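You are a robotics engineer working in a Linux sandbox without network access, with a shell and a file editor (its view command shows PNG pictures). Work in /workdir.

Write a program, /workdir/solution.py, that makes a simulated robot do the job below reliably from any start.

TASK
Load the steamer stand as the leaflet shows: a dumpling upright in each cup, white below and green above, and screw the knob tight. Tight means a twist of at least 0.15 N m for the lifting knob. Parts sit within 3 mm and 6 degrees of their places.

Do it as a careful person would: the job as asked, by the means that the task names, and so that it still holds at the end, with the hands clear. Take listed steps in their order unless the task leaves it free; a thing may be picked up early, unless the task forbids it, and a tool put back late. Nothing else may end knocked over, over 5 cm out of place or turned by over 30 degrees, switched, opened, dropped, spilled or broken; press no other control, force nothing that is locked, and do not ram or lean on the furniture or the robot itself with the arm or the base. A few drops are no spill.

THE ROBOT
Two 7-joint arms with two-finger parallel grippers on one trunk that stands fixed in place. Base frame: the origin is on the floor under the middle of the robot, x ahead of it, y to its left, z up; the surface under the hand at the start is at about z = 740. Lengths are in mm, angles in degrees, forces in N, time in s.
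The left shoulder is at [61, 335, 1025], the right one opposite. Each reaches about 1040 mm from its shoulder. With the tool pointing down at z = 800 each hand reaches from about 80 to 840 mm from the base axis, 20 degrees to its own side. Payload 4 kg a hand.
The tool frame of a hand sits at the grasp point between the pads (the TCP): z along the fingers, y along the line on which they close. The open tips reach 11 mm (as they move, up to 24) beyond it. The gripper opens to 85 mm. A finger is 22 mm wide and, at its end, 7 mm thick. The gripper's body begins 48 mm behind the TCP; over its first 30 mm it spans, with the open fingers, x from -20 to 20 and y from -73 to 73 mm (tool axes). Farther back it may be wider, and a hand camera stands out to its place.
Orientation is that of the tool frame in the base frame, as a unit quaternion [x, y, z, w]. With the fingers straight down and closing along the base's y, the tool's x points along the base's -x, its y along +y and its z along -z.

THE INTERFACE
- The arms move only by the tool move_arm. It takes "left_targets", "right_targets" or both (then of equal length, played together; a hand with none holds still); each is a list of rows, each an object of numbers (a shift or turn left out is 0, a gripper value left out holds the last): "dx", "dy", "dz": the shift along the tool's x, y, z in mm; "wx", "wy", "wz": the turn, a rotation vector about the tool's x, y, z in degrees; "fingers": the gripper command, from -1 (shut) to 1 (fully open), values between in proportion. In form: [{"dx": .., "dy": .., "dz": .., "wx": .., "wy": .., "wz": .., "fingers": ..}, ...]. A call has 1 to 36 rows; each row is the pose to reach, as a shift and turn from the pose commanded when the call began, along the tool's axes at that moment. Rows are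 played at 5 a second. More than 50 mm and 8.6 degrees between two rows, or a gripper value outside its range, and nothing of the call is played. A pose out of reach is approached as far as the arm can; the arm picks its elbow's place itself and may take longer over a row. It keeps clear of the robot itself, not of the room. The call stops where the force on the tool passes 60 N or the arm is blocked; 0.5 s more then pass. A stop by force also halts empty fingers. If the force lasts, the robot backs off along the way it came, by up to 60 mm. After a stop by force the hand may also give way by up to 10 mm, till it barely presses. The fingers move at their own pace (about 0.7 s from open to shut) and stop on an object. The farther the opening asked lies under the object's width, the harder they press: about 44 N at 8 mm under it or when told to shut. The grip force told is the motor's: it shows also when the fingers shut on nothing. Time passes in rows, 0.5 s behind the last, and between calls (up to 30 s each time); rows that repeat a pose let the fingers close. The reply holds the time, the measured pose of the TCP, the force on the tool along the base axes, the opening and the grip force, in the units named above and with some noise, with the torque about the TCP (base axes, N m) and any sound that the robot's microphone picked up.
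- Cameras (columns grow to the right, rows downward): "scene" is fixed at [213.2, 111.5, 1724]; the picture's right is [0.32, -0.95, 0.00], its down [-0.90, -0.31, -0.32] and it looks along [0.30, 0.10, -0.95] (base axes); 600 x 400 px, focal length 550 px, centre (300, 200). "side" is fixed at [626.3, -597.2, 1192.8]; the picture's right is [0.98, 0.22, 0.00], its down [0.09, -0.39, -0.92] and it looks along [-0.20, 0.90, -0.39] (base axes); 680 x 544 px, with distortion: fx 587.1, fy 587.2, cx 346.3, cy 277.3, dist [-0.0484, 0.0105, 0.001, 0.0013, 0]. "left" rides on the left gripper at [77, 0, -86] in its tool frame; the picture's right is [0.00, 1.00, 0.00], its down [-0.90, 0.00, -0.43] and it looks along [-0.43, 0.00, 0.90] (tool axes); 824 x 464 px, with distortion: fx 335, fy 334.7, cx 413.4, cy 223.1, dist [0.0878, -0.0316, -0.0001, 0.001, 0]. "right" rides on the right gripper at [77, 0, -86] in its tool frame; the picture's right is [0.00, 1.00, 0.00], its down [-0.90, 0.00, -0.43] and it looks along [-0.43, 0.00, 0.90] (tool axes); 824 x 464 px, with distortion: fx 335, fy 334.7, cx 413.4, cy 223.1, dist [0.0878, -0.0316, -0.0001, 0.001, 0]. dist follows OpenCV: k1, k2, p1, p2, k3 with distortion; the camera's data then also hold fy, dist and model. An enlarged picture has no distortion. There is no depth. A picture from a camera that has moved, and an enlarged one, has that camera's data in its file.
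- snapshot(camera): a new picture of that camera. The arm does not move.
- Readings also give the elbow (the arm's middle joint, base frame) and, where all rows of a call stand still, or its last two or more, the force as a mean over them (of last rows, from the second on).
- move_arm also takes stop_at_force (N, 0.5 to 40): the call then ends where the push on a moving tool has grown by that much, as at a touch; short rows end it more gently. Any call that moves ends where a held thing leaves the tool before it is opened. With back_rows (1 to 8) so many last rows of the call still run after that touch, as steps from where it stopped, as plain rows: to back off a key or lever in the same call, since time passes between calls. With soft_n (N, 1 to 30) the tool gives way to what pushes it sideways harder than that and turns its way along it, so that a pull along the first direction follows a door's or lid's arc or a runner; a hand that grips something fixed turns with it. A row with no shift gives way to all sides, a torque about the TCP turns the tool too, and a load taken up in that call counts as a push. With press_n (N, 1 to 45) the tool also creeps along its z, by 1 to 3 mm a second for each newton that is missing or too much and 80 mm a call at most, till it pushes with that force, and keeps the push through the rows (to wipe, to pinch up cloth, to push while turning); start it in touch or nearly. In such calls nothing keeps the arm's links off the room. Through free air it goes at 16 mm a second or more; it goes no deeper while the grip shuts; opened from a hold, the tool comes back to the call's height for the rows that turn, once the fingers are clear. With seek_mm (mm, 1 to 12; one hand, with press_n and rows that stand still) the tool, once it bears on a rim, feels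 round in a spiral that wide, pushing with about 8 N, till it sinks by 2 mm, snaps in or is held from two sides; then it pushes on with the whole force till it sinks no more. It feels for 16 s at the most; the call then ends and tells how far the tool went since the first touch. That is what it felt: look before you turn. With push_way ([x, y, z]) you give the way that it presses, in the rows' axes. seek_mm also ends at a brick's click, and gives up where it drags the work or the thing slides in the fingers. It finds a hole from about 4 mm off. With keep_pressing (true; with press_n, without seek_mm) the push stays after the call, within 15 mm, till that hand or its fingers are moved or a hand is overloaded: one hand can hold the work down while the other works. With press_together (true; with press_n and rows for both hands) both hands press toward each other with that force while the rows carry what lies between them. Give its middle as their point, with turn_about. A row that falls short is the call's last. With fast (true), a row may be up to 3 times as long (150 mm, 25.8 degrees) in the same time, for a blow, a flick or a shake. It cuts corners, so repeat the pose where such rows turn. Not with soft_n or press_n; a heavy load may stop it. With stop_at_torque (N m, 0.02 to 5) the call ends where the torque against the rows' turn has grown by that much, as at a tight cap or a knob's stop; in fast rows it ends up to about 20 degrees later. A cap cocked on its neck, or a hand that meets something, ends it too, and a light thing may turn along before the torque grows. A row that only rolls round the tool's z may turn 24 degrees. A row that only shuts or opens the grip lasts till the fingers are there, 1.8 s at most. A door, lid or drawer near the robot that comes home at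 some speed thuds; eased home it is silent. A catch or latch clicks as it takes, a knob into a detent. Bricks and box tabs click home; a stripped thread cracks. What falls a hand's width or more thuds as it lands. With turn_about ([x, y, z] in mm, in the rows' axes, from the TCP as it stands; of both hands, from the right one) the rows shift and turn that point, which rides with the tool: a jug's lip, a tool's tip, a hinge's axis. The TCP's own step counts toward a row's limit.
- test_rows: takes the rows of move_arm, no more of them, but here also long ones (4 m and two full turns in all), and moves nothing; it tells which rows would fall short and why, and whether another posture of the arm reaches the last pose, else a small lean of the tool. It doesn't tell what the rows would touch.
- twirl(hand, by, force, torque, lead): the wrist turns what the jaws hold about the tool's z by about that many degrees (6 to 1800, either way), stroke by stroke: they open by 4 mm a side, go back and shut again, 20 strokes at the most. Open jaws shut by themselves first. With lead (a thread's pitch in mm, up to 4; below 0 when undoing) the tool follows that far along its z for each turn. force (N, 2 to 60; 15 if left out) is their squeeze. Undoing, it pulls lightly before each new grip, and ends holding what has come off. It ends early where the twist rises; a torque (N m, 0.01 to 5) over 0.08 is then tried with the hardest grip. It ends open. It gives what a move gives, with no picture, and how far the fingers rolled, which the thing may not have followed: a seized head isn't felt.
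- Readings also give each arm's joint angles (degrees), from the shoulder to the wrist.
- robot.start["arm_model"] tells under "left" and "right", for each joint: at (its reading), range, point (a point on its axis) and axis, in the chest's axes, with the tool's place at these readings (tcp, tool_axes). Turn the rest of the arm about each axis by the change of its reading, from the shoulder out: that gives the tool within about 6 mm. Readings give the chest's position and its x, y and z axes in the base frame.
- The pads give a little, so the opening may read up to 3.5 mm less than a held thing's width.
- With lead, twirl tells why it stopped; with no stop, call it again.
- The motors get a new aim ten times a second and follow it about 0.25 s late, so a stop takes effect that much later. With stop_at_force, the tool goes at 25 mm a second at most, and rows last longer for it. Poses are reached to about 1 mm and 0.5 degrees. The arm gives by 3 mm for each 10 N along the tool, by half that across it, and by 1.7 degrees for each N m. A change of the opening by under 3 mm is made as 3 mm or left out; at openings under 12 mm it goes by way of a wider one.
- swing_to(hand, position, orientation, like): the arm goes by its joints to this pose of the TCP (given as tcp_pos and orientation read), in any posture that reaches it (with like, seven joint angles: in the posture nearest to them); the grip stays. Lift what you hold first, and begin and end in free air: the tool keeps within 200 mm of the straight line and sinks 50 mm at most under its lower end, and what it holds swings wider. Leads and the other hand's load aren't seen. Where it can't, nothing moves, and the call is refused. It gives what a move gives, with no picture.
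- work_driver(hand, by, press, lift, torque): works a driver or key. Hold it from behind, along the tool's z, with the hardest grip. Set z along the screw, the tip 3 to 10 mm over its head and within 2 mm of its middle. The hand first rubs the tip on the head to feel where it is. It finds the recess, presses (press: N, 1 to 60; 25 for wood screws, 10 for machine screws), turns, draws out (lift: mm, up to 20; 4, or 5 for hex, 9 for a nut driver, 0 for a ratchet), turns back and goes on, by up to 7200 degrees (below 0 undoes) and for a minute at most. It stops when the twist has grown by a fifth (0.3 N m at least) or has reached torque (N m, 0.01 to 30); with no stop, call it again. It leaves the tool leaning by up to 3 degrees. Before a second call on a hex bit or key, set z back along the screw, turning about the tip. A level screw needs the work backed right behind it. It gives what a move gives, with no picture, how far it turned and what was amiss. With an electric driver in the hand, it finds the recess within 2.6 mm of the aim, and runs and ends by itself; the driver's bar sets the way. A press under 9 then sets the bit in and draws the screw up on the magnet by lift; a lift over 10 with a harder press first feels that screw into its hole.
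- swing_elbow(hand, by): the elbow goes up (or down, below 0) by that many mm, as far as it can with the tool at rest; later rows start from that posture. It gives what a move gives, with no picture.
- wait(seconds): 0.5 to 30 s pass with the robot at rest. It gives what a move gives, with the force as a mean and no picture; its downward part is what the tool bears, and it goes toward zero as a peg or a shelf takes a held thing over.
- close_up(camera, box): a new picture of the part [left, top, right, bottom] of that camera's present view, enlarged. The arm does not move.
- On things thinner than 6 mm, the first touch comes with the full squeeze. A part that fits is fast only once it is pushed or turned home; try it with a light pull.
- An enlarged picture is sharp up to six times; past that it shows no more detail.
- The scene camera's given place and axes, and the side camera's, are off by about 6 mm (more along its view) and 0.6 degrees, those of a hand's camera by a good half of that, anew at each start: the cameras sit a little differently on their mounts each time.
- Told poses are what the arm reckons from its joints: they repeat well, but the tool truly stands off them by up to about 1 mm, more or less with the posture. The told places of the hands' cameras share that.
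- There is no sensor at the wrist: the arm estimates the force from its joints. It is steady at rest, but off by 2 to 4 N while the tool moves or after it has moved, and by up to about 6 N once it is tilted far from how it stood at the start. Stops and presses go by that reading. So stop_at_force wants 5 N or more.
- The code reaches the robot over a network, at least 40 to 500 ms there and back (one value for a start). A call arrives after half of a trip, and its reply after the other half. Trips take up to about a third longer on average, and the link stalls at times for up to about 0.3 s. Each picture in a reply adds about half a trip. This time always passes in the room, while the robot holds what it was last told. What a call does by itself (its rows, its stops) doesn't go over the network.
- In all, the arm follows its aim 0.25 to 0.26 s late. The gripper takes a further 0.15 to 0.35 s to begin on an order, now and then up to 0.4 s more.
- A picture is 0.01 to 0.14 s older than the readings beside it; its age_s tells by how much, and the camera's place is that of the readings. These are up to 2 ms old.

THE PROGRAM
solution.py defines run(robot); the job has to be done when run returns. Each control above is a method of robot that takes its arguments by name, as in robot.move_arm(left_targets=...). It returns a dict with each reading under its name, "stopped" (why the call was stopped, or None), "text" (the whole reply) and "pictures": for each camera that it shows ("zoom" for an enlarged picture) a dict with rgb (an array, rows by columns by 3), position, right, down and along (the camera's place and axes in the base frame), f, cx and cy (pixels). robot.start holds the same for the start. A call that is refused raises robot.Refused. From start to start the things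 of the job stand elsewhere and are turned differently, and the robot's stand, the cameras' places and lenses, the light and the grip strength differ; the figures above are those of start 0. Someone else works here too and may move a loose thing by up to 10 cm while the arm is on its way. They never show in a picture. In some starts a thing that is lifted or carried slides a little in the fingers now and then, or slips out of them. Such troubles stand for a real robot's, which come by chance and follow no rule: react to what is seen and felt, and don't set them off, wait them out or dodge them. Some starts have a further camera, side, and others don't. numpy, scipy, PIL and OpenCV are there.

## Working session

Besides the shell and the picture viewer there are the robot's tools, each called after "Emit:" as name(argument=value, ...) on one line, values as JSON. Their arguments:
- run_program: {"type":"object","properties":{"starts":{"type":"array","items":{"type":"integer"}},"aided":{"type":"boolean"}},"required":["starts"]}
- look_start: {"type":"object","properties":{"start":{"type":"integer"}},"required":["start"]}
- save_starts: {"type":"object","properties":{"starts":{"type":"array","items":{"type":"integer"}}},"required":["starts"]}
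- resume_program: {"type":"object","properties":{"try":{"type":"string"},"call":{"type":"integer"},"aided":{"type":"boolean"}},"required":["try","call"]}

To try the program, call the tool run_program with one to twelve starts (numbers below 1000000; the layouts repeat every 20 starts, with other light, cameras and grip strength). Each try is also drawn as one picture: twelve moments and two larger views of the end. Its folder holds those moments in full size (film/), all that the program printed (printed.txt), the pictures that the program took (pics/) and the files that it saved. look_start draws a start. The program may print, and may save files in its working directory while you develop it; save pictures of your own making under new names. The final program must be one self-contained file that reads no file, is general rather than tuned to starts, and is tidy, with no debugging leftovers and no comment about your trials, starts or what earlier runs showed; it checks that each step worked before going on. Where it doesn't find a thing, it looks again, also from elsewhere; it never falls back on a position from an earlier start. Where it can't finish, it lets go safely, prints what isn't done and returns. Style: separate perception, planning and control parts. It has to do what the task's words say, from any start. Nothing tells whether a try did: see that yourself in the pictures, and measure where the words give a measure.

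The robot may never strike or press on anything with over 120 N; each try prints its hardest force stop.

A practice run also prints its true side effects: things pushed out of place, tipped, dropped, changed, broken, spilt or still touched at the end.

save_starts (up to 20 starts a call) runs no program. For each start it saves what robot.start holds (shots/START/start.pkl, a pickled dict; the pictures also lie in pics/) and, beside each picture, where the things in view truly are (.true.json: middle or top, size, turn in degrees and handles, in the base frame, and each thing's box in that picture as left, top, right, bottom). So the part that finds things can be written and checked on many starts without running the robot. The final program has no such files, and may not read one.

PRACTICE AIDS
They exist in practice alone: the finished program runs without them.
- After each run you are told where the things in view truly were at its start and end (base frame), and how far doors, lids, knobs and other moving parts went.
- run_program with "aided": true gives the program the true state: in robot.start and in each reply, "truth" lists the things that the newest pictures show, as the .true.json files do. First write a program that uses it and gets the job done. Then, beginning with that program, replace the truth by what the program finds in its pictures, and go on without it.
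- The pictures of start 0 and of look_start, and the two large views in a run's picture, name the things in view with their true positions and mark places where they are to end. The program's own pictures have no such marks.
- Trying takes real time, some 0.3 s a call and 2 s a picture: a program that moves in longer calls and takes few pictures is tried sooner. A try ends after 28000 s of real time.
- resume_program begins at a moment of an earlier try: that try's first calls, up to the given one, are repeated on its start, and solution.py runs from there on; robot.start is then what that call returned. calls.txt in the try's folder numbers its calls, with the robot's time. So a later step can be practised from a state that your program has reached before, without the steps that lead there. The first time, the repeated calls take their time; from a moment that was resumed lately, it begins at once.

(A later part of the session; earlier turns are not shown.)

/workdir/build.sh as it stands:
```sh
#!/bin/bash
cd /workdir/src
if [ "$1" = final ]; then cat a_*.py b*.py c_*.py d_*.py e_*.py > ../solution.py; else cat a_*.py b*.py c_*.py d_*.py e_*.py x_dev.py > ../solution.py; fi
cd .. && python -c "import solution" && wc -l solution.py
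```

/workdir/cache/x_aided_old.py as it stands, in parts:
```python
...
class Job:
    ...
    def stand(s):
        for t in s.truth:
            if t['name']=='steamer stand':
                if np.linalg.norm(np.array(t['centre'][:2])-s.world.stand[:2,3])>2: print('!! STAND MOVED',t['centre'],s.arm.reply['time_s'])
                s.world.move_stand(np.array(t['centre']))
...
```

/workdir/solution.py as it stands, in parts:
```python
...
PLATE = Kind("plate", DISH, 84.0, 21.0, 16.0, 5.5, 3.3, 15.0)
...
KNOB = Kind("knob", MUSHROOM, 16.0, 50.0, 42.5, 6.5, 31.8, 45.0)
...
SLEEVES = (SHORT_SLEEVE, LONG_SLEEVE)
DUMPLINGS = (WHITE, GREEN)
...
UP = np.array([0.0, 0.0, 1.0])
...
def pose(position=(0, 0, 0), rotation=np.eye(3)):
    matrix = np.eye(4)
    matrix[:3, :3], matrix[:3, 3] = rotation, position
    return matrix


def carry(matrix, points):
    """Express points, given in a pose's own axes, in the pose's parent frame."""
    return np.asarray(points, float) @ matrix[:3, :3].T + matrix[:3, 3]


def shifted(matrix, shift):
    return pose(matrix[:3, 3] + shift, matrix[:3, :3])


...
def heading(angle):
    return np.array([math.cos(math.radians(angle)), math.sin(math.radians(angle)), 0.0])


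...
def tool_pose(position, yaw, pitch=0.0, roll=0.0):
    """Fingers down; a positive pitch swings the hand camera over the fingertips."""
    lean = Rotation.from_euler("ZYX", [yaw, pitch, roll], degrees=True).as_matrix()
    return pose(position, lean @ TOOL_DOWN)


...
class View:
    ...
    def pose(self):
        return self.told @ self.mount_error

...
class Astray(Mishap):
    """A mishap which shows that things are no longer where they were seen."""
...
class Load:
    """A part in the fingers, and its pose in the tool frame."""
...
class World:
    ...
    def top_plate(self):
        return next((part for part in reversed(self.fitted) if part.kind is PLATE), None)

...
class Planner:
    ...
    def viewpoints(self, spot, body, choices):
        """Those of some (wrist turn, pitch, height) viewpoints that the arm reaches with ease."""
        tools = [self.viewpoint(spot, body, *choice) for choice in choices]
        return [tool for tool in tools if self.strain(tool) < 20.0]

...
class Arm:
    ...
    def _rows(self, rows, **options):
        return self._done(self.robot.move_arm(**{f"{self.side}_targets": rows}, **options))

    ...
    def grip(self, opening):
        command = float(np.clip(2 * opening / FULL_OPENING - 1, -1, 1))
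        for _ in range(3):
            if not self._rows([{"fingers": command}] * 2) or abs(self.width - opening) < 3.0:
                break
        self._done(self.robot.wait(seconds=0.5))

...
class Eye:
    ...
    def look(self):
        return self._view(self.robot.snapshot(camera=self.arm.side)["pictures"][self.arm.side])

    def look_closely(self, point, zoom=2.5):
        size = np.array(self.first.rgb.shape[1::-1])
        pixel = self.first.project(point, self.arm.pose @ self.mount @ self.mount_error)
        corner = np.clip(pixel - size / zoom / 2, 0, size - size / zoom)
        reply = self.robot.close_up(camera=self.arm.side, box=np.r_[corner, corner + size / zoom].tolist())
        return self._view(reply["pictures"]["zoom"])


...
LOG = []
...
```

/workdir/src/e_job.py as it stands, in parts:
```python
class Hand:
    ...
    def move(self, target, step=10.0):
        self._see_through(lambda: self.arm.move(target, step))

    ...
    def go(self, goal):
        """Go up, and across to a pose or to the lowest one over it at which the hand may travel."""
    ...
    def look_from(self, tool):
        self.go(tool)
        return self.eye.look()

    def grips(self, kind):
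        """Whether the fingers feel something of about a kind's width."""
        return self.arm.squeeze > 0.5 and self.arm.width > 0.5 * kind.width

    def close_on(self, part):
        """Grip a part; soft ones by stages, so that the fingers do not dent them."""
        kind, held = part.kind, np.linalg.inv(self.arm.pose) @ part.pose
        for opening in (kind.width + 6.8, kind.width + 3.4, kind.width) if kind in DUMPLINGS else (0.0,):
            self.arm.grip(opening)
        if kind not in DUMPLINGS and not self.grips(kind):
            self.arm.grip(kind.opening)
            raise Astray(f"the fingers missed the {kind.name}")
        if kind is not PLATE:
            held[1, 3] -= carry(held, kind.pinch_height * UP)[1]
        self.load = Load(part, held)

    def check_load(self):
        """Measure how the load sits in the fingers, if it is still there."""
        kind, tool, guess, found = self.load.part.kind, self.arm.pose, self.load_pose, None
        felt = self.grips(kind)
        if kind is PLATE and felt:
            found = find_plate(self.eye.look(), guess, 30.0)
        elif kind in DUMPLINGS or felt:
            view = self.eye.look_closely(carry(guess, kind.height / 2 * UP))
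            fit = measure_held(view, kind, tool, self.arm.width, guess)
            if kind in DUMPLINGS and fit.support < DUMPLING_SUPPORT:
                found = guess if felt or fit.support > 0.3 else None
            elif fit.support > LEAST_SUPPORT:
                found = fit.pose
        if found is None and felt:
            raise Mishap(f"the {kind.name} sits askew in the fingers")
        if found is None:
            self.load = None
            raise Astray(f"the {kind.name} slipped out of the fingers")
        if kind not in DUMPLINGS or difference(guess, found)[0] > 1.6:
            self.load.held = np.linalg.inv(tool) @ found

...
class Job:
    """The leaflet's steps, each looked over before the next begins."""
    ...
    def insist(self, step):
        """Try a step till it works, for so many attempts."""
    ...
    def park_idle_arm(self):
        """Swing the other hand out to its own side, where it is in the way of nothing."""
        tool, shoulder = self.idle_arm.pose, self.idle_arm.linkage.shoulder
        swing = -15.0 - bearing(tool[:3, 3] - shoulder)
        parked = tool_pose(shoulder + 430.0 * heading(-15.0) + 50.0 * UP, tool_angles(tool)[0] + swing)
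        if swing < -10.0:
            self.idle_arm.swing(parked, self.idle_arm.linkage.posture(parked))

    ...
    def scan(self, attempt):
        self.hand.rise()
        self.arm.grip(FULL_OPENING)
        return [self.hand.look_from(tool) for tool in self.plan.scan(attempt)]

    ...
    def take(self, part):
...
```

View /workdir/pics/m.png

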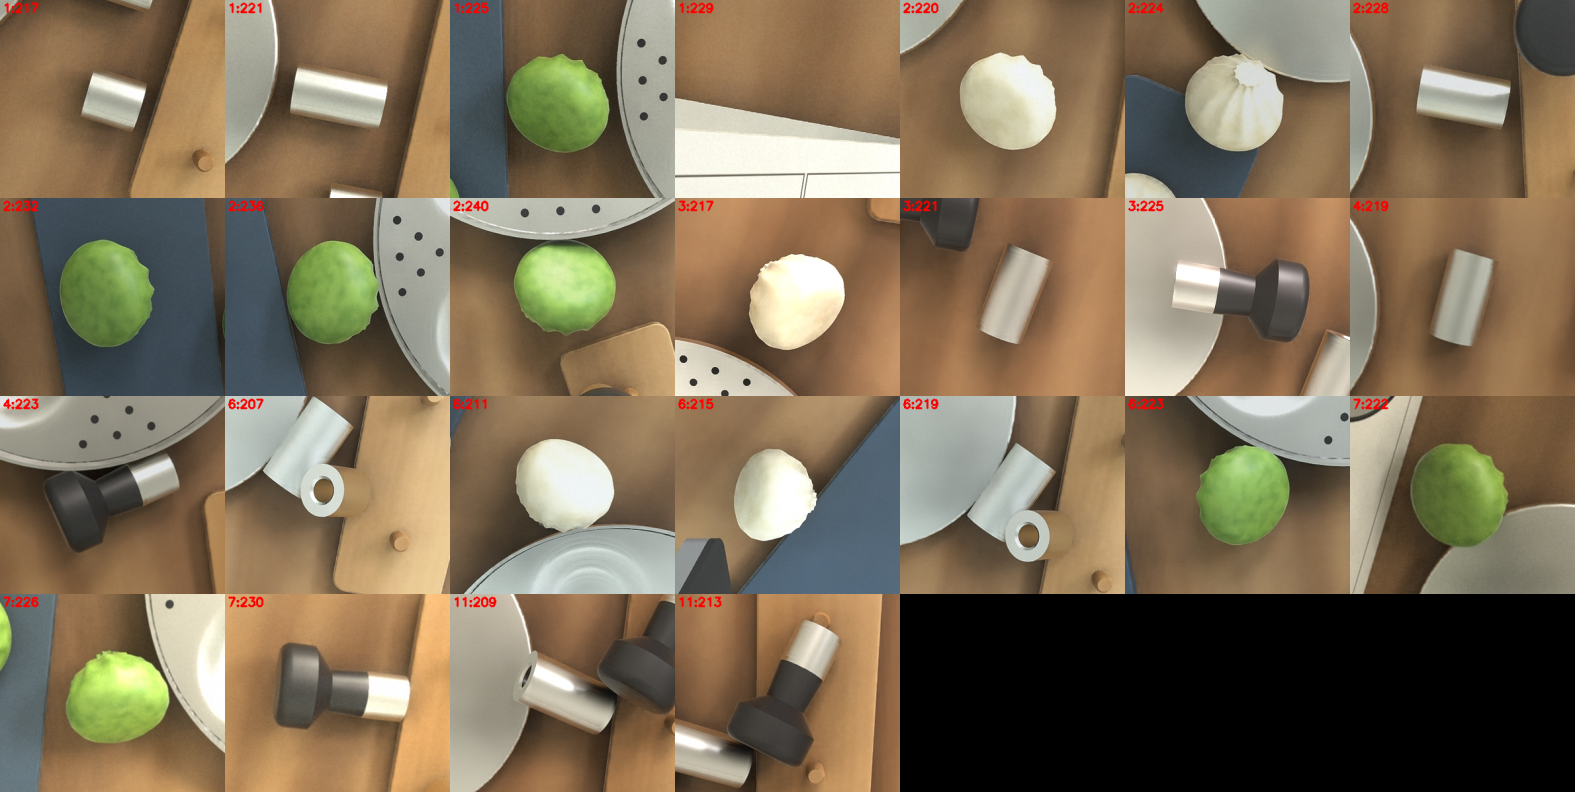

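```bash
cd /workdir && python - <<'E'
p='src/e_job.py'; s=open(p).read()
a=s.index('    def close_on(self, part):'); b=s.index('    def check_load(self):')
s=s[:a]+'''    def close_softly(self, width):
        """Close by stages on something that dents, and anew, a little farther, while it is not felt."""
        self.arm.grip(width + 6.8)
        for opening in (width, width - 0.4, width - 1.0):
            self.arm.grip(width + 3.4)
            self.arm.grip(opening)
            if self.arm.squeeze > 0.45:
                break

    def close_on(self, part):
        kind, held = part.kind, np.linalg.inv(self.arm.pose) @ part.pose
        if kind in DUMPLINGS:
            self.close_softly(kind.width)
        else:
            self.arm.grip(0.0)
            if not self.grips(kind):
                self.arm.grip(kind.opening)
                raise Astray(f"the fingers missed the {kind.name}")
        if kind is not PLATE:
            held[1, 3] -= carry(held, kind.pinch_height * UP)[1]
        self.load = Load(part, held)

'''+s[b:]
open(p,'w').write(s)
E
./build.sh && cat >> solution.py <<'E'

def _exp(s):
    s.park_idle_arm(); s.insist(s.survey)
    w=s.world; rng=np.random.default_rng(int(abs(w.stand.pose[0,3])*1000)%100000)
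    onstand=rng.random()<0.45
    if onstand:
        for _ in range(4): s.insist(s.fit_next)
    parts=[p for p in w.loose if p.kind in (KNOB,*SLEEVES)]
    for k in DUMPLINGS: parts+=[p for p in w.loose if p.kind is k][:2]
    w.place_for=lambda kind: w.stand.pose[:3,3]+[0,0,110]
    rng.shuffle(parts); over=0
    def drop(p,how):
        s.take(p); T=s.arm.pose
        if how=='low': s.hand.move(shifted(T,-UP*rng.uniform(20,70)))
        if how=='over': s.hand.go(shifted(T,(w.stand.pose[:3,3]+rng.uniform(25,60)*heading(rng.uniform(0,360))-T[:3,3])*[1,1,0]))
        if how=='moving':
            d=(w.stand.pose[:3,3]-T[:3,3])*[1,1,0]*rng.uniform(.1,.5)
            c=np.linalg.inv(T)@shifted(T,d); n=max(int(np.linalg.norm(d)/15),4); rows=[dict(dx=c[0,3]*i/n,dy=c[1,3]*i/n,dz=c[2,3]*i/n) for i in range(1,n+1)]
            for r in rows[-4:]: r['fingers']=2*p.kind.opening/85-1
            s.arm._rows(rows)
        s.hand.load=None; s.arm.grip(p.kind.opening); s.arm.robot.wait(seconds=1.5); w.loose.remove(p)
        print('DROP',p.kind.name,how,np.round(s.arm.pose[:3,3]))
    for p in parts:
        how=rng.choice(['low','top','moving','moving'])
        if onstand and over<3: how='over'; over+=1
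        try: drop(p,how)
        except Mishap as m: print('Trouble',m); s.hand.load=None
    start={t['name']+str(t['centre']) for e in LOG[:6] for t in e['truth']}
    def review(plates):
        s.scan(0); T={}
        for e in LOG[-6:]: T.update({(t['name'],tuple(t['centre'])):t for t in e['truth'] if t['name'] in _NAMES})
        for k,t in T.items():
            if plates:
                if 'plate' in t['name']: print('PLATE',t['centre'],t['tilt'])
            elif t['name']+str(t['centre']) not in start and 'steamer' not in t['name'] and (t['tilt']>5 or t['centre'][2]>775 or rng.random()<.3):
                print('LYING',SPY.n,t['name'],t['centre'],t['tilt'],t['yaw'])
                for tool in s.plan.viewpoints(np.array(t['centre']),s.hand.body,((120,-12,110),(0,-12,110),(-120,-12,110))):
                    try: s.hand.go(tool); s.eye.look_closely(np.array(t['centre']),2.0)
                    except Mishap as m: print('Trouble',m)
        if onstand and not plates:
            for tool in s.plan.viewpoints(w.top_plate.middle,s.hand.body,((120,-5,130),(0,-5,130),(-120,-5,130))): s.hand.look_from(tool)
    review(False)
    for p in [p for p in w.loose if p.kind is PLATE]:
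        try: drop(p,'top')
        except Mishap as m: print('Trouble',m); s.hand.load=None
    review(True)
    s.hand.go(tool_pose((250,330,1100),90,-40)); s.eye.look()
Job.run=_exp
for n in ('measure_standing','find_plate','take_stock'): globals()[n]=globals()[n].__closure__[1].cell_contents
E
cp solution.py cache/exp_drop.py; python -c "import solution"
```

```text
1637 solution.py
```

Emit:
run_program(starts=[12,13,14,15,16,17,18,19], aided=true)

```text
start 12: the program ran to its end; ended at 460 s after 223 calls; force stops 0; side effects: none; picture: runs/026_start12/film.png
truly, at the start (base frame, mm): steamer stand middle [535.0, 165.0, 793.0], turned -90.0 degrees; short sleeve middle [423.0, 237.0, 758.0], turned -88.0 degrees; steamer plate middle [405.0, 395.0, 751.0], turned -90.0 degrees; white potato dumpling middle [578.0, 457.0, 763.0], turned -92.0 degrees; white potato dumpling middle [576.0, 401.0, 763.0], turned -55.0 degrees; white potato dumpling middle [573.0, 345.0, 763.0], turned -18.0 degrees; white potato dumpling middle [571.0, 289.0, 763.0], turned 19.0 degrees; long sleeve middle [425.0, 179.0, 765.0], turned -88.0 degrees; steamer plate middle [415.0, -86.0, 751.0], turned -92.0 degrees; green potato dumpling middle [574.0, 47.0, 763.0], turned -87.0 degrees; green potato dumpling middle [577.0, -9.0, 763.0], turned -50.0 degrees; green potato dumpling middle [580.0, -65.0, 763.0], turned -13.0 degrees; green potato dumpling middle [583.0, -121.0, 763.0], turned 24.0 degrees; lifting knob middle [427.0, 121.0, 773.0], turned -88.0 degrees; carrying handle middle [410.0, -641.0, 786.0], turned -90.0 degrees; tiffin carrier middle [545.0, -620.0, 827.0], turned -90.0 degrees
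truly, at the end (base frame, mm): steamer stand middle [535.0, 165.0, 793.0], turned -90.0 degrees; short sleeve middle [434.0, 218.0, 758.0], turned -83.0 degrees; steamer plate middle [405.0, 388.0, 751.0], turned -92.0 degrees; white potato dumpling middle [578.0, 457.0, 763.0], turned -92.0 degrees; white potato dumpling middle [568.0, 417.0, 763.0], turned 89.0 degrees; white potato dumpling middle [574.0, 335.0, 763.0], turned -12.0 degrees; white potato dumpling middle [571.0, 289.0, 763.0], turned 19.0 degrees; long sleeve middle [464.0, 191.0, 754.0], turned -119.0 degrees; steamer plate middle [451.0, -12.0, 751.0], turned -89.0 degrees; green potato dumpling middle [574.0, 47.0, 763.0], turned -87.0 degrees; green potato dumpling middle [577.0, -9.0, 763.0], turned -45.0 degrees; green potato dumpling middle [580.0, -65.0, 763.0], turned -13.0 degrees; green potato dumpling middle [585.0, -120.0, 763.0], turned 21.0 degrees; lifting knob middle [437.0, 151.0, 762.0], turned -158.0 degrees; carrying handle middle [410.0, -641.0, 786.0], turned -90.0 degrees; tiffin carrier middle [545.0, -620.0, 827.0], turned -90.0 degrees
                                                                                                                                                                                                                                                                                                                                                                                                                                                                                                                                                                                                                                                                                                                                                                                                                                                                                                                                                                                                                                                                                                                                                                                                                                                                                              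                                                                                                                                                                                                                                                                                                                                                                                                                                                                                                                                                                                                                                                                                                                                                                                                                                                                                                                                                                                                                                                                                                                                                                                                                                                                                                    .

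start 13: the program ran to its end; ended at 579 s after 253 calls; force stops 0; side effects: st long was dropped, not set down; st plate top was dropped, not set down; st plate low was dropped, not set down; picture: runs/026_start13/film.png
truly, at the start (base frame, mm): steamer stand middle [427.0, 162.0, 793.0], turned -91.0 degrees; short sleeve middle [272.0, 209.0, 758.0], turned -86.0 degrees; steamer plate middle [335.0, 393.0, 751.0], turned -88.0 degrees; white potato dumpling middle [484.0, 439.0, 763.0], turned -90.0 degrees; white potato dumpling middle [484.0, 383.0, 763.0], turned -53.0 degrees; white potato dumpling middle [484.0, 327.0, 763.0], turned -16.0 degrees; white potato dumpling middle [484.0, 271.0, 763.0], turned 21.0 degrees; long sleeve middle [276.0, 151.0, 765.0], turned -86.0 degrees; steamer plate middle [328.0, -49.0, 751.0], turned -100.0 degrees; green potato dumpling middle [487.0, 19.0, 763.0], turned -93.0 degrees; green potato dumpling middle [485.0, -37.0, 763.0], turned -56.0 degrees; green potato dumpling middle [482.0, -93.0, 763.0], turned -19.0 degrees; green potato dumpling middle [480.0, -149.0, 763.0], turned 18.0 degrees; lifting knob middle [280.0, 93.0, 773.0], turned -86.0 degrees; green dumpling board middle [483.0, -65.0, 744.0], turned -93.0 degrees; peg board middle [276.0, 151.0, 750.0], turned -86.0 degrees
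truly, at the end (base frame, mm): steamer stand middle [427.0, 162.0, 793.0], turned -91.0 degrees; short sleeve middle [289.0, 204.0, 758.0], turned -76.0 degrees; steamer plate middle [340.0, 389.0, 751.0], turned -89.0 degrees; white potato dumpling middle [484.0, 439.0, 763.0], turned -90.0 degrees; white potato dumpling middle [394.0, 231.0, 754.0], turned 136.0 degrees; white potato dumpling middle [488.0, 329.0, 763.0], turned -14.0 degrees; white potato dumpling middle [484.0, 272.0, 763.0], turned 17.0 degrees; long sleeve middle [276.0, 113.0, 758.0], turned 149.0 degrees; steamer plate middle [325.0, -52.0, 751.0], turned -100.0 degrees; green potato dumpling middle [504.0, 39.0, 763.0], turned -98.0 degrees; green potato dumpling middle [433.0, -41.0, 754.0], turned -43.0 degrees; green potato dumpling middle [414.0, 11.0, 754.0], turned -126.0 degrees; green potato dumpling middle [480.0, -149.0, 763.0], turned 18.0 degrees; lifting knob middle [295.0, 100.0, 773.0], turned -98.0 degrees; tiffin lid middle [468.0, -448.0, 749.0], turned -90.0 degrees; tiffin leaflet middle [649.0, -620.0, 873.0], turned -90.0 degrees
                                                                                                                                                                                                                                                                                                                                                                                                                                                                                                                                                                                                                                                                                                                                                                                                                                                                                                                                                                                                                                                                                                                                                                                                                                                                                                  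                                                                                                                                                                                                                                                                                                                                                                                                                                                                                                                                                                                                                                                                                                                                                                                                                                                                                                                                                                                                                                                                                                                                                                                                                                                                                                .

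start 14: the program ran to its end; ended at 584 s after 245 calls; force stops 0; side effects: st plate top was dropped, not set down; st plate low was dropped, not set down; st long was dropped, not set down; picture: runs/026_start14/film.png
truly, at the start (base frame, mm): steamer stand middle [412.0, 263.0, 793.0], turned -89.0 degrees; short sleeve middle [264.0, 334.0, 758.0], turned -88.0 degrees; steamer plate middle [322.0, 478.0, 751.0], turned 95.0 degrees; white potato dumpling middle [490.0, 551.0, 763.0], turned -91.0 degrees; white potato dumpling middle [489.0, 495.0, 763.0], turned -54.0 degrees; white potato dumpling middle [488.0, 439.0, 763.0], turned -17.0 degrees; white potato dumpling middle [487.0, 383.0, 763.0], turned 20.0 degrees; long sleeve middle [266.0, 276.0, 765.0], turned -88.0 degrees; steamer plate middle [331.0, 70.0, 751.0], turned -85.0 degrees; green potato dumpling middle [476.0, 157.0, 763.0], turned -84.0 degrees; green potato dumpling middle [481.0, 101.0, 763.0], turned -47.0 degrees; green potato dumpling middle [487.0, 45.0, 763.0], turned -10.0 degrees; green potato dumpling middle [492.0, -10.0, 763.0], turned 27.0 degrees; lifting knob middle [268.0, 218.0, 773.0], turned -88.0 degrees; green dumpling board middle [484.0, 73.0, 744.0], turned -84.0 degrees; three well tin middle [310.0, -165.0, 764.0], turned -90.0 degrees
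truly, at the end (base frame, mm): steamer stand middle [412.0, 263.0, 793.0], turned -89.0 degrees; short sleeve middle [367.0, 440.0, 752.0], turned -34.0 degrees; steamer plate middle [325.0, 475.0, 751.0], turned 95.0 degrees; white potato dumpling middle [490.0, 551.0, 763.0], turned -91.0 degrees; white potato dumpling middle [481.0, 499.0, 763.0], turned -64.0 degrees; white potato dumpling middle [487.0, 439.0, 763.0], turned -11.0 degrees; white potato dumpling middle [487.0, 383.0, 763.0], turned 20.0 degrees; long sleeve middle [326.0, 329.0, 750.0], turned -104.0 degrees; steamer plate middle [329.0, 67.0, 751.0], turned -85.0 degrees; green potato dumpling middle [476.0, 157.0, 763.0], turned -84.0 degrees; green potato dumpling middle [481.0, 101.0, 763.0], turned -47.0 degrees; green potato dumpling middle [483.0, 44.0, 763.0], turned -8.0 degrees; green potato dumpling middle [517.0, -96.0, 755.0], turned 42.0 degrees; lifting knob middle [294.0, 259.0, 757.0], turned -160.0 degrees; tiffin leaflet middle [649.0, -520.0, 873.0], turned -90.0 degrees; tiffin carrier middle [445.0, -520.0, 827.0], turned -90.0 degrees
                                                                                                                                                                                                                                                                                                                                                                                                                                                                                                                                                                                                                                                                                                                                                                                                                                                                                                                                                                                                                                                                                                                                                                                                                                                                                                 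                                                                                                                                                                                                                                                                                                                                                                                                                                                                                                                                                                                                                                                                                                                                                                                                                                                                                                                                                                                                                                                                                                                                                                                                                                                                                                 .

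start 15: the program ran to its end; ended at 697 s after 317 calls; force stops 0; side effects: none; picture: runs/026_start15/film.png
truly, at the start (base frame, mm): steamer stand middle [423.0, 163.0, 793.0], turned -91.0 degrees; short sleeve middle [258.0, 208.0, 758.0], turned -93.0 degrees; steamer plate middle [336.0, 352.0, 751.0], turned -93.0 degrees; white potato dumpling middle [484.0, 439.0, 763.0], turned -90.0 degrees; white potato dumpling middle [484.0, 383.0, 763.0], turned -53.0 degrees; white potato dumpling middle [484.0, 327.0, 763.0], turned -16.0 degrees; white potato dumpling middle [484.0, 271.0, 763.0], turned 21.0 degrees; long sleeve middle [255.0, 151.0, 765.0], turned -93.0 degrees; steamer plate middle [333.0, -50.0, 751.0], turned -91.0 degrees; green potato dumpling middle [484.0, 59.0, 763.0], turned -90.0 degrees; green potato dumpling middle [484.0, 3.0, 763.0], turned -53.0 degrees; green potato dumpling middle [484.0, -53.0, 763.0], turned -16.0 degrees; green potato dumpling middle [484.0, -109.0, 763.0], turned 21.0 degrees; lifting knob middle [252.0, 93.0, 773.0], turned -93.0 degrees; green dumpling board middle [484.0, -25.0, 744.0], turned -90.0 degrees; white dumpling board middle [484.0, 355.0, 744.0], turned -90.0 degrees
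truly, at the end (base frame, mm): steamer stand middle [423.0, 163.0, 793.0], turned -91.0 degrees; short sleeve middle [423.0, 163.0, 763.0], turned 153.0 degrees; steamer plate middle [423.0, 162.0, 785.0], turned -93.0 degrees; white potato dumpling middle [479.0, 160.0, 793.0], turned -102.0 degrees; white potato dumpling middle [476.0, 111.0, 802.0], turned -62.0 degrees; white potato dumpling middle [393.0, 199.0, 797.0], turned -6.0 degrees; white potato dumpling middle [458.0, 127.0, 785.0], turned -90.0 degrees; long sleeve middle [264.0, 193.0, 758.0], turned 88.0 degrees; steamer plate middle [330.0, -53.0, 751.0], turned -90.0 degrees; green potato dumpling middle [483.0, 60.0, 763.0], turned -90.0 degrees; green potato dumpling middle [484.0, 3.0, 763.0], turned -53.0 degrees; green potato dumpling middle [484.0, -53.0, 763.0], turned -12.0 degrees; green potato dumpling middle [484.0, -109.0, 763.0], turned 21.0 degrees; lifting knob middle [321.0, 132.0, 754.0], turned -44.0 degrees; tiffin lid middle [468.0, -448.0, 749.0], turned -90.0 degrees; tiffin leaflet middle [649.0, -620.0, 873.0], turned -90.0 degrees
                                                                                                                                                                                                                                                                                                                                                                                                                                                                                                                                                                                                                                                                                                                                                                                                                                                                                                                                                                                                                                                                                                                                                                                                                                                                                                     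                                                                                                                                                                                                                                                                                                                                                                                                                                                                                                                                                                                                                                                                                                                                                                                                                                                                                                                                                                                                                                                                                                                                                                                                                                                                                             .

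start 16: the program ran to its end; ended at 494 s after 230 calls; force stops 0; side effects: none; picture: runs/026_start16/film.png
truly, at the start (base frame, mm): steamer stand middle [435.0, 165.0, 793.0], turned -90.0 degrees; short sleeve middle [291.0, 219.0, 758.0], turned -95.0 degrees; steamer plate middle [319.0, 391.0, 751.0], turned 103.0 degrees; white potato dumpling middle [491.0, 464.0, 763.0], turned -87.0 degrees; white potato dumpling middle [493.0, 408.0, 763.0], turned -50.0 degrees; white potato dumpling middle [496.0, 352.0, 763.0], turned -13.0 degrees; white potato dumpling middle [498.0, 296.0, 763.0], turned 24.0 degrees; long sleeve middle [286.0, 161.0, 765.0], turned -95.0 degrees; steamer plate middle [334.0, -76.0, 751.0], turned -91.0 degrees; green potato dumpling middle [485.0, 61.0, 763.0], turned -86.0 degrees; green potato dumpling middle [489.0, 5.0, 763.0], turned -49.0 degrees; green potato dumpling middle [494.0, -51.0, 763.0], turned -12.0 degrees; green potato dumpling middle [498.0, -107.0, 763.0], turned 25.0 degrees; lifting knob middle [281.0, 103.0, 773.0], turned -95.0 degrees; green dumpling board middle [492.0, -23.0, 744.0], turned -86.0 degrees; white dumpling board middle [495.0, 380.0, 744.0], turned -87.0 degrees
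truly, at the end (base frame, mm): steamer stand middle [435.0, 165.0, 793.0], turned -90.0 degrees; short sleeve middle [359.0, 190.0, 750.0], turned -112.0 degrees; steamer plate middle [324.0, 388.0, 751.0], turned 103.0 degrees; white potato dumpling middle [491.0, 464.0, 763.0], turned -87.0 degrees; white potato dumpling middle [493.0, 408.0, 763.0], turned -50.0 degrees; white potato dumpling middle [496.0, 352.0, 763.0], turned -20.0 degrees; white potato dumpling middle [501.0, 303.0, 763.0], turned 23.0 degrees; long sleeve middle [286.0, 161.0, 765.0], turned -70.0 degrees; steamer plate middle [330.0, -77.0, 751.0], turned -91.0 degrees; green potato dumpling middle [485.0, 61.0, 763.0], turned -86.0 degrees; green potato dumpling middle [489.0, 5.0, 763.0], turned -49.0 degrees; green potato dumpling middle [493.0, -55.0, 763.0], turned -13.0 degrees; green potato dumpling middle [420.0, 70.0, 755.0], turned 36.0 degrees; lifting knob middle [280.0, 112.0, 777.0], turned -83.0 degrees; tiffin lid middle [468.0, -448.0, 749.0], turned -90.0 degrees; tiffin leaflet middle [649.0, -620.0, 873.0], turned -90.0 degrees
                                                                                                                                                                                                                                                                                                                                                                                                                                                                                                                                                                                                                                                                                                                                                                                                                                                                                                                                                                                                                                                                                                                                                                                                                                                                                                      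                                                                                                                                                                                                                                                                                                                                                                                                                                                                                                                                                                                                                                                                                                                                                                                                                                                                                                                                                                                                                                                                                                                                                                                                                                                                                            .

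start 17: the program ran to its end; ended at 684 s after 309 calls; force stops 0; side effects: none; picture: runs/026_start17/film.png
truly, at the start (base frame, mm): steamer stand middle [485.0, 165.0, 793.0], turned -90.0 degrees; short sleeve middle [365.0, 212.0, 758.0], turned -105.0 degrees; steamer plate middle [357.0, 388.0, 751.0], turned -86.0 degrees; white potato dumpling middle [527.0, 440.0, 763.0], turned -89.0 degrees; white potato dumpling middle [528.0, 384.0, 763.0], turned -52.0 degrees; white potato dumpling middle [529.0, 328.0, 763.0], turned -15.0 degrees; white potato dumpling middle [530.0, 272.0, 763.0], turned 22.0 degrees; long sleeve middle [349.0, 156.0, 765.0], turned -105.0 degrees; steamer plate middle [371.0, -49.0, 751.0], turned -95.0 degrees; green potato dumpling middle [541.0, 41.0, 763.0], turned -98.0 degrees; green potato dumpling middle [533.0, -14.0, 763.0], turned -61.0 degrees; green potato dumpling middle [526.0, -70.0, 763.0], turned -24.0 degrees; green potato dumpling middle [519.0, -125.0, 763.0], turned 13.0 degrees; lifting knob middle [334.0, 100.0, 773.0], turned -105.0 degrees; green dumpling board middle [530.0, -42.0, 744.0], turned -98.0 degrees; white dumpling board middle [529.0, 356.0, 744.0], turned -89.0 degrees
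truly, at the end (base frame, mm): steamer stand middle [485.0, 165.0, 793.0], turned -90.0 degrees; short sleeve middle [486.0, 165.0, 763.0], turned -105.0 degrees; steamer plate middle [486.0, 165.0, 784.0], turned -89.0 degrees; white potato dumpling middle [515.0, 196.0, 790.0], turned 156.0 degrees; white potato dumpling middle [519.0, 327.0, 763.0], turned -49.0 degrees; white potato dumpling middle [452.0, 200.0, 790.0], turned 0.0 degrees; white potato dumpling middle [519.0, 130.0, 790.0], turned -82.0 degrees; long sleeve middle [410.0, 188.0, 750.0], turned 15.0 degrees; steamer plate middle [366.0, -51.0, 751.0], turned -94.0 degrees; green potato dumpling middle [440.0, 123.0, 792.0], turned -43.0 degrees; green potato dumpling middle [533.0, -14.0, 763.0], turned -61.0 degrees; green potato dumpling middle [526.0, -70.0, 763.0], turned -24.0 degrees; green potato dumpling middle [418.0, 151.0, 801.0], turned -110.0 degrees; lifting knob middle [334.0, 99.0, 773.0], turned -112.0 degrees; tiffin lid middle [518.0, -448.0, 749.0], turned -90.0 degrees; ribbed tin middle [360.0, -440.0, 764.0], turned -90.0 degrees
                                                                                                                                                                                                                                                                                                                                                                                                                                                                                                                                                                                                                                                                                                                                                                                                                                                                                                                                                                                                                                                                                                                                                                                                                                                                                                      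                                                                                                                                                                                                                                                                                                                                                                                                                                                                                                                                                                                                                                                                                                                                                                                                                                                                                                                                                                                                                                                                                                                                                                                                                                                                                            .

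start 18: the program ran to its end; ended at 450 s after 229 calls; force stops 0; side effects: none; picture: runs/026_start18/film.png
truly, at the start (base frame, mm): steamer stand middle [529.0, 166.0, 793.0], turned -87.0 degrees; short sleeve middle [406.0, 233.0, 758.0], turned -90.0 degrees; steamer plate middle [430.0, 400.0, 751.0], turned 26.0 degrees; white potato dumpling middle [584.0, 439.0, 763.0], turned -90.0 degrees; white potato dumpling middle [584.0, 383.0, 763.0], turned -53.0 degrees; white potato dumpling middle [584.0, 327.0, 763.0], turned -16.0 degrees; white potato dumpling middle [584.0, 271.0, 763.0], turned 21.0 degrees; long sleeve middle [406.0, 175.0, 765.0], turned -90.0 degrees; steamer plate middle [428.0, -43.0, 751.0], turned 174.0 degrees; green potato dumpling middle [584.0, 59.0, 763.0], turned -90.0 degrees; green potato dumpling middle [584.0, 3.0, 763.0], turned -53.0 degrees; green potato dumpling middle [584.0, -53.0, 763.0], turned -16.0 degrees; green potato dumpling middle [584.0, -109.0, 763.0], turned 21.0 degrees; lifting knob middle [407.0, 117.0, 773.0], turned -90.0 degrees; green dumpling board middle [584.0, -25.0, 744.0], turned -90.0 degrees; quartered tin middle [575.0, -275.0, 764.0], turned -90.0 degrees
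truly, at the end (base frame, mm): steamer stand middle [529.0, 166.0, 793.0], turned -87.0 degrees; short sleeve middle [478.0, 186.0, 759.0], turned -102.0 degrees; steamer plate middle [432.0, 395.0, 751.0], turned 23.0 degrees; white potato dumpling middle [584.0, 439.0, 763.0], turned -90.0 degrees; white potato dumpling middle [584.0, 383.0, 763.0], turned -50.0 degrees; white potato dumpling middle [584.0, 327.0, 763.0], turned -16.0 degrees; white potato dumpling middle [582.0, 258.0, 763.0], turned 16.0 degrees; long sleeve middle [427.0, 175.0, 765.0], turned -89.0 degrees; steamer plate middle [423.0, -46.0, 751.0], turned 174.0 degrees; green potato dumpling middle [586.0, 64.0, 763.0], turned -87.0 degrees; green potato dumpling middle [578.0, 27.0, 763.0], turned -54.0 degrees; green potato dumpling middle [584.0, -53.0, 763.0], turned -16.0 degrees; green potato dumpling middle [444.0, -184.0, 755.0], turned -169.0 degrees; lifting knob middle [406.0, 117.0, 773.0], turned -102.0 degrees; ribbed tin middle [410.0, -440.0, 764.0], turned -90.0 degrees; tiffin lid middle [568.0, -448.0, 749.0], turned -90.0 degrees
                                                                                                                                                                                                                                                                                                                                                                                                                                                                                                                                                                                                                                                                                                                                                                                                                                                                                                                                                                                                                                                                                                                                                                                                                                                                                                     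                                                                                                                                                                                                                                                                                                                                                                                                                                                                                                                                                                                                                                                                                                                                                                                                                                                                                                                                                                                                                                                                                                                                                                                                                                                                                             .

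start 19: the program ran to its end; ended at 600 s after 291 calls; force stops 0; side effects: none; picture: runs/026_start19/film.png
truly, at the start (base frame, mm): steamer stand middle [435.0, 165.0, 793.0], turned -90.0 degrees; short sleeve middle [308.0, 222.0, 758.0], turned -111.0 degrees; steamer plate middle [335.0, 404.0, 751.0], turned -91.0 degrees; white potato dumpling middle [484.0, 439.0, 763.0], turned -90.0 degrees; white potato dumpling middle [484.0, 383.0, 763.0], turned -53.0 degrees; white potato dumpling middle [484.0, 327.0, 763.0], turned -16.0 degrees; white potato dumpling middle [484.0, 271.0, 763.0], turned 21.0 degrees; long sleeve middle [287.0, 168.0, 765.0], turned -111.0 degrees; steamer plate middle [332.0, -30.0, 751.0], turned -87.0 degrees; green potato dumpling middle [484.0, 51.0, 763.0], turned -91.0 degrees; green potato dumpling middle [483.0, -5.0, 763.0], turned -54.0 degrees; green potato dumpling middle [482.0, -61.0, 763.0], turned -17.0 degrees; green potato dumpling middle [481.0, -117.0, 763.0], turned 20.0 degrees; lifting knob middle [267.0, 113.0, 773.0], turned -111.0 degrees; white dumpling board middle [484.0, 355.0, 744.0], turned -90.0 degrees; peg board middle [287.0, 168.0, 750.0], turned -111.0 degrees
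truly, at the end (base frame, mm): steamer stand middle [435.0, 165.0, 793.0], turned -90.0 degrees; short sleeve middle [436.0, 165.0, 762.0], turned -116.0 degrees; steamer plate middle [435.0, 165.0, 785.0], turned -91.0 degrees; white potato dumpling middle [458.0, 293.0, 763.0], turned 77.0 degrees; white potato dumpling middle [491.0, 393.0, 763.0], turned -48.0 degrees; white potato dumpling middle [470.0, 200.0, 794.0], turned 90.0 degrees; white potato dumpling middle [398.0, 132.0, 789.0], turned 0.0 degrees; long sleeve middle [362.0, 155.0, 794.0], turned -101.0 degrees; steamer plate middle [330.0, -31.0, 751.0], turned -87.0 degrees; green potato dumpling middle [484.0, 51.0, 763.0], turned -91.0 degrees; green potato dumpling middle [483.0, -5.0, 763.0], turned -54.0 degrees; green potato dumpling middle [482.0, -61.0, 763.0], turned -14.0 degrees; green potato dumpling middle [388.0, 197.0, 786.0], turned 175.0 degrees; lifting knob middle [445.0, 192.0, 808.0], turned -97.0 degrees; tiffin lid middle [468.0, -448.0, 749.0], turned -90.0 degrees; tiffin leaflet middle [649.0, -620.0, 873.0], turned -90.0 degrees
                                                                                                                                                                                                                                                                                                                                                                                                                                                                                                                                                                                                                                                                                                                                                                                                                                                                                                                                                                                                                                                                                                                                                                                                                                                                                                     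                                                                                                                                                                                                                                                                                                                                                                                                                                                                                                                                                                                                                                                                                                                                                                                                                                                                                                                                                                                                                                                                                                                                                                                                                                                                                             .
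```

```bash
cd /workdir; for d in runs/026_*; do echo == $d; grep -E "LYING|Trouble|Traceback|Error|PLATE|DROP plate|DROP long" $d/printed.txt | cut -c1-100 | sed 's/potato dumpling//; s/\.0//g' | tr '\n' ';'; echo; done; cat runs/026_*/printed.txt | grep "held .* dumpling" | awk '{print $5,$6,$7}' | tr '\n' ';' | sed 's/[swf]=//g' | cut -c1-1500
```

```text
== runs/026_start12
DROP long sleeve moving [455. 176. 913.];LYING 153 short sleeve [434, 218, 758] 0 -83;LYING 159 white  [568, 417, 763] 126 89;LYING 167 long sleeve [464, 191, 754] 75 -119;LYING 174 green  [584, -121, 884] 0 24;LYING 174 lifting knob [437, 151, 762] 79 -158;LYING 181 green  [585, -120, 763] 0 21;DROP plate top [373. 319. 905.];Trouble the fingers missed the plate;PLATE [405, 388, 751] 0;PLATE [415, -86, 751] 0;PLATE [451, -12, 751] 0;
== runs/026_start13
DROP long sleeve top [277. 152. 913.];LYING 162 short sleeve [289, 204, 758] 0 -76;LYING 168 white  [394, 231, 754] 137 136;LYING 175 white  [483, 271, 884] 0 21;LYING 181 long sleeve [276, 113, 758] 90 149;LYING 187 green  [433, -41, 754] 137 -43;LYING 193 green  [414, 11, 754] 137 -127;LYING 200 lifting knob [295, 100, 773] 0 -98;LYING 207 white  [484, 272, 763] 0 17;DROP plate top [396. 337. 905.];DROP plate top [260. -98. 905.];PLATE [340, 389, 751] 0;PLATE [328, -50, 880] 1;PLATE [325, -52, 751] 0;
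== runs/026_start14
DROP long sleeve moving [306. 276. 912.];LYING 160 short sleeve [360, 442, 752] 90 -67;LYING 166 white  [487, 439, 763] 0 -11;LYING 173 long sleeve [312, 275, 750] 90 -104;LYING 179 green  [483, 44, 763] 0 -8;LYING 185 lifting knob [268, 217, 895] 1 -88;LYING 191 long sleeve [326, 329, 750] 90 -104;LYING 197 lifting knob [294, 259, 757] 92 -160;DROP plate top [383. 423. 904.];DROP plate top [277.   7. 904.];PLATE [325, 475, 751] 0;PLATE [332, 71, 879] 1;PLATE [329, 67, 751] 0;
== runs/026_start15
DROP long sleeve over [373. 188. 913.];LYING 231 short sleeve [423, 163, 763] 0 153;LYING 237 white  [479, 160, 793] 7 -102;LYING 243 white  [476, 111, 802] 49 -62;LYING 249 white  [393, 199, 797] 7 -6;LYING 255 white  [458, 127, 785] 7 -90;LYING 261 long sleeve [264, 193, 758] 91 88;LYING 267 green  [483, 60, 763] 0 -90;LYING 273 green  [484, -53, 884] 0 -16;LYING 279 lifting knob [321, 132, 754] 79 -44;DROP plate top [ 275. -108.  905.];PLATE [423, 162, 785] 7;PLATE [334, -50, 880] 1;PLATE [330, -53, 751] 0;
== runs/026_start16
DROP long sleeve low [286. 161. 885.];LYING 161 short sleeve [359, 190, 750] 90 -112;LYING 167 green  [495, -51, 884] 0 -11;LYING 173 green  [420, 70, 755] 138 36;LYING 179 lifting knob [280, 112, 777] 23 -83;LYING 185 green  [493, -55, 763] 0 -13;DROP plate top [ 275. -134.  904.];DROP plate top [389. 346. 904.];PLATE [319, 390, 879] 2;PLATE [330, -77, 751] 0;PLATE [324, 388, 751] 0;
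== runs/026_start17
DROP long sleeve moving [372. 157. 913.];LYING 235 white  [515, 196, 790] 139 156;LYING 241 white  [452, 200, 790] 0 0;LYING 247 white  [519, 130, 790] 0 -82;LYING 253 long sleeve [410, 188, 750] 90 15;LYING 259 green  [440, 123, 792] 106 -43;LYING 265 green  [418, 151, 801] 90 -110;LYING 271 lifting knob [334, 100, 894] 0 -105;DROP plate top [ 307. -101.  905.];PLATE [486, 165, 784] 0;PLATE [370, -48, 880] 1;PLATE [366, -51, 751] 0;
== runs/026_start18
DROP long sleeve moving [468. 170. 913.];LYING 157 short sleeve [406, 233, 881] 0 -90;LYING 163 long sleeve [427, 175, 765] 0 -89;LYING 169 green  [578, 27, 763] 0 -54;LYING 176 green  [444, -184, 755] 130 -169;LYING 182 short sleeve [478, 186, 759] 94 -102;DROP plate top [436. 318. 905.];DROP plate top [363. -94. 905.];PLATE [432, 395, 751] 0;PLATE [428, -42, 878] 2;PLATE [423, -46, 751] 0;
== runs/026_start19
DROP long sleeve over [383. 150. 914.];Trouble the white dumpling is not where it was;LYING 217 white  [458, 293, 763] 138 77;LYING 223 white  [470, 200, 794] 7 90;LYING 229 white  [398, 132, 789] 7 0;LYING 235 long sleeve [362, 155, 794] 7 -101;LYING 241 green  [482, -61, 885] 0 -16;LYING 247 green  [388, 197, 786] 123 175;LYING 253 lifting knob [445, 192, 808] 39 -97;DROP plate top [277. -93. 905.];PLATE [435, 165, 785] 7;PLATE [333, -31, 879] 1;PLATE [330, -31, 751] 0;
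0.78 36.8 0.4;0.67 36.4 0.6;0.58 36.4 1.6;0.63 36.8 1.2;0.80 35.5 0.1;0.77 34.9 2.3;0.70 36.7 0.8;0.60 36.7 0.5;0.69 36.4 1.6;0.71 36.8 0.9;0.80 36.8 0.9;0.61 36.4 1.3;0.55 36.8 0.5;0.70 36.4 0.9;0.58 36.4 0.7;0.65 36.7 0.5;0.63 36.7 1.3;0.75 36.4 0.9;0.80 36.4 1.1;0.60 36.0 1.6;0.74 36.7 0.3;0.78 36.4 1.0;0.58 36.7 1.0;0.60 35.6 1.6;0.63 36.5 2.0;0.66 36.5 0.8;0.69 36.4 0.8;0.53 36.4 0.9;0.71 36.0 0.8;0.64 36.0 0.5;0.78 36.4 0.8;0.69 36.8 0.6;0.75 36.4 1.7;0.59 36.4 0.6;0.65 36.8 1.0;0.62 36.8 1.5;0.67 36.8 1.4;0.73 37.2 0.3;0.78 37.2 1.0;0.74 36.3 1.3;0.60 36.3 1.4;0.56 36.8 0.5;0.61 36.8 0.9;0.72 36.3 1.0;0.67 35.9 0.6;0.75 36.8 1.7;0.74 37.2 0.8;0.64 37.2 0.3;
```

```bash
cd /workdir && for s in 13 14 16 18; do echo == $s; grep -E "thud|DROP" runs/026_start$s/printed.txt | cut -c1-75 | sed 's/ dumpling//; s/move_arm stop: None//' | tr '\n' ';' | tr -s ' '; echo; done; grep -n -B6 -A3 "fingers missed" runs/026_start12/printed.txt | cut -c1-170; sed -n '190,204p' runs/026_start12/calls.txt | tr '\n' ';'
```

```text
== 13
 #38 t=86.1 | thud | tcp [317.9, 194.1, 904.3] w 30.8;DROP short sleeve moving [318. 194. 904.];DROP green moving [456. 30. 900.];DROP green moving [464. 42. 900.];DROP white moving [457. 279. 899.]; #116 t=226.8 | thud | tcp [320.4, 111.9, 929.1] w 45;DROP knob moving [320. 112. 929.]; #130 t=251.9 | thud | tcp [277.1, 151.8, 913.0] w 30;DROP long sleeve top [277. 152. 913.]; #148 t=285.0 | thud | tcp [483.2, 271.2, 899.1] w 49;DROP white top [483. 271. 899.];DROP plate top [396. 337. 905.]; #237 t=550.4 | thud | tcp [260.1, -97.5, 905.3] w 14;DROP plate top [260. -98. 905.];
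== 14
 #45 t=112.4 | thud | tcp [485.4, 42.6, 898.2] w 49.6;DROP green top [485. 43. 898.]; #62 t=141.8 | thud | tcp [473.2, 49.5, 899.0] w 48.9;DROP green moving [473. 49. 898.]; #77 t=170.0 | thud | tcp [338.1, 298.0, 902.5] w 31.;DROP short sleeve moving [338. 298. 902.]; #91 t=201.7 | thud | tcp [305.7, 275.5, 911.8] w 31.;DROP long sleeve moving [306. 276. 912.];DROP white low [490. 494. 856.]; #130 t=277.3 | thud | tcp [487.9, 437.9, 863.5] w 49;DROP white low [488. 438. 864.]; #145 t=307.0 | thud, thud | tcp [311.2, 228.4, 927.6;DROP knob moving [311. 228. 928.]; #217 t=528.5 | thud | tcp [383.1, 423.0, 903.8] w 14;DROP plate top [383. 423. 904.];DROP plate top [277. 7. 904.];
== 16
 #43 t=96.8 | thud | tcp [496.0, 351.5, 898.9] w 49.7;DROP white top [496. 352. 899.]; #56 t=127.2 | thud | tcp [311.8, 214.6, 902.5] w 31.;DROP short sleeve moving [312. 215. 902.];DROP long sleeve low [286. 161. 885.];DROP white low [500. 296. 846.]; #114 t=225.2 | thud | tcp [473.2, 0.8, 898.7] w 49.1;DROP green moving [473. 1. 898.]; #129 t=250.1 | thud | tcp [281.9, 102.9, 900.5] w 45;DROP knob low [282. 103. 900.]; #147 t=281.1 | thud | tcp [495.8, -51.6, 898.7] w 49;DROP green top [496. -52. 899.];DROP plate top [ 275. -134. 904.];DROP plate top [389. 346. 904.];
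== 18
 #43 t=92.3 | thud | tcp [564.6, -16.8, 898.7] w 48.8;DROP green moving [565. -17. 899.];DROP white low [584. 383. 864.];DROP knob top [407. 116. 930.]; #93 t=173.1 | thud | tcp [566.9, 237.8, 900.2] w 49.;DROP white moving [567. 238. 900.];DROP green moving [563. 61. 900.]; #128 t=223.7 | thud | tcp [467.9, 170.3, 913.2] w 30;DROP long sleeve moving [468. 170. 913.]; #142 t=245.1 | thud | tcp [420.8, 224.9, 902.6] w 31;DROP short sleeve moving [420. 225. 903.];DROP plate top [436. 318. 905.];DROP plate top [363. -94. 905.];
25-LYING 167 long sleeve [464.0, 191.0, 754.0] 75 -119.0
26-LYING 174 green potato dumpling [584.0, -121.0, 884.0] 0 24.0
27-LYING 174 lifting knob [437.0, 151.0, 762.0] 79 -158.0
28-LYING 181 green potato dumpling [585.0, -120.0, 763.0] 0 21.0
29-   #197 t=413.9 move_arm stop: None | thud | tcp [373.4, 318.9, 904.9] w 14.8 f 0.0 F [-0.4, 0.3, -0.4]
30-DROP plate top [373. 319. 905.]
31:Trouble the fingers missed the plate
32-PLATE [405.0, 388.0, 751.0] 0
33-PLATE [415.0, -86.0, 751.0] 0
34-PLATE [451.0, -12.0, 751.0] 0
190 399.3 s swing_to;191 399.5 s snapshot;192 405.4 s move_arm;193 407.1 s move_arm;194 408.3 s wait;195 412.0 s move_arm;196 412.2 s snapshot;197 413.9 s move_arm;198 415.1 s wait;199 417.3 s wait;200 418.4 s move_arm;201 419.5 s wait;202 422.9 s swing_to;203 423.1 s snapshot;204 429.0 s move_arm;
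```

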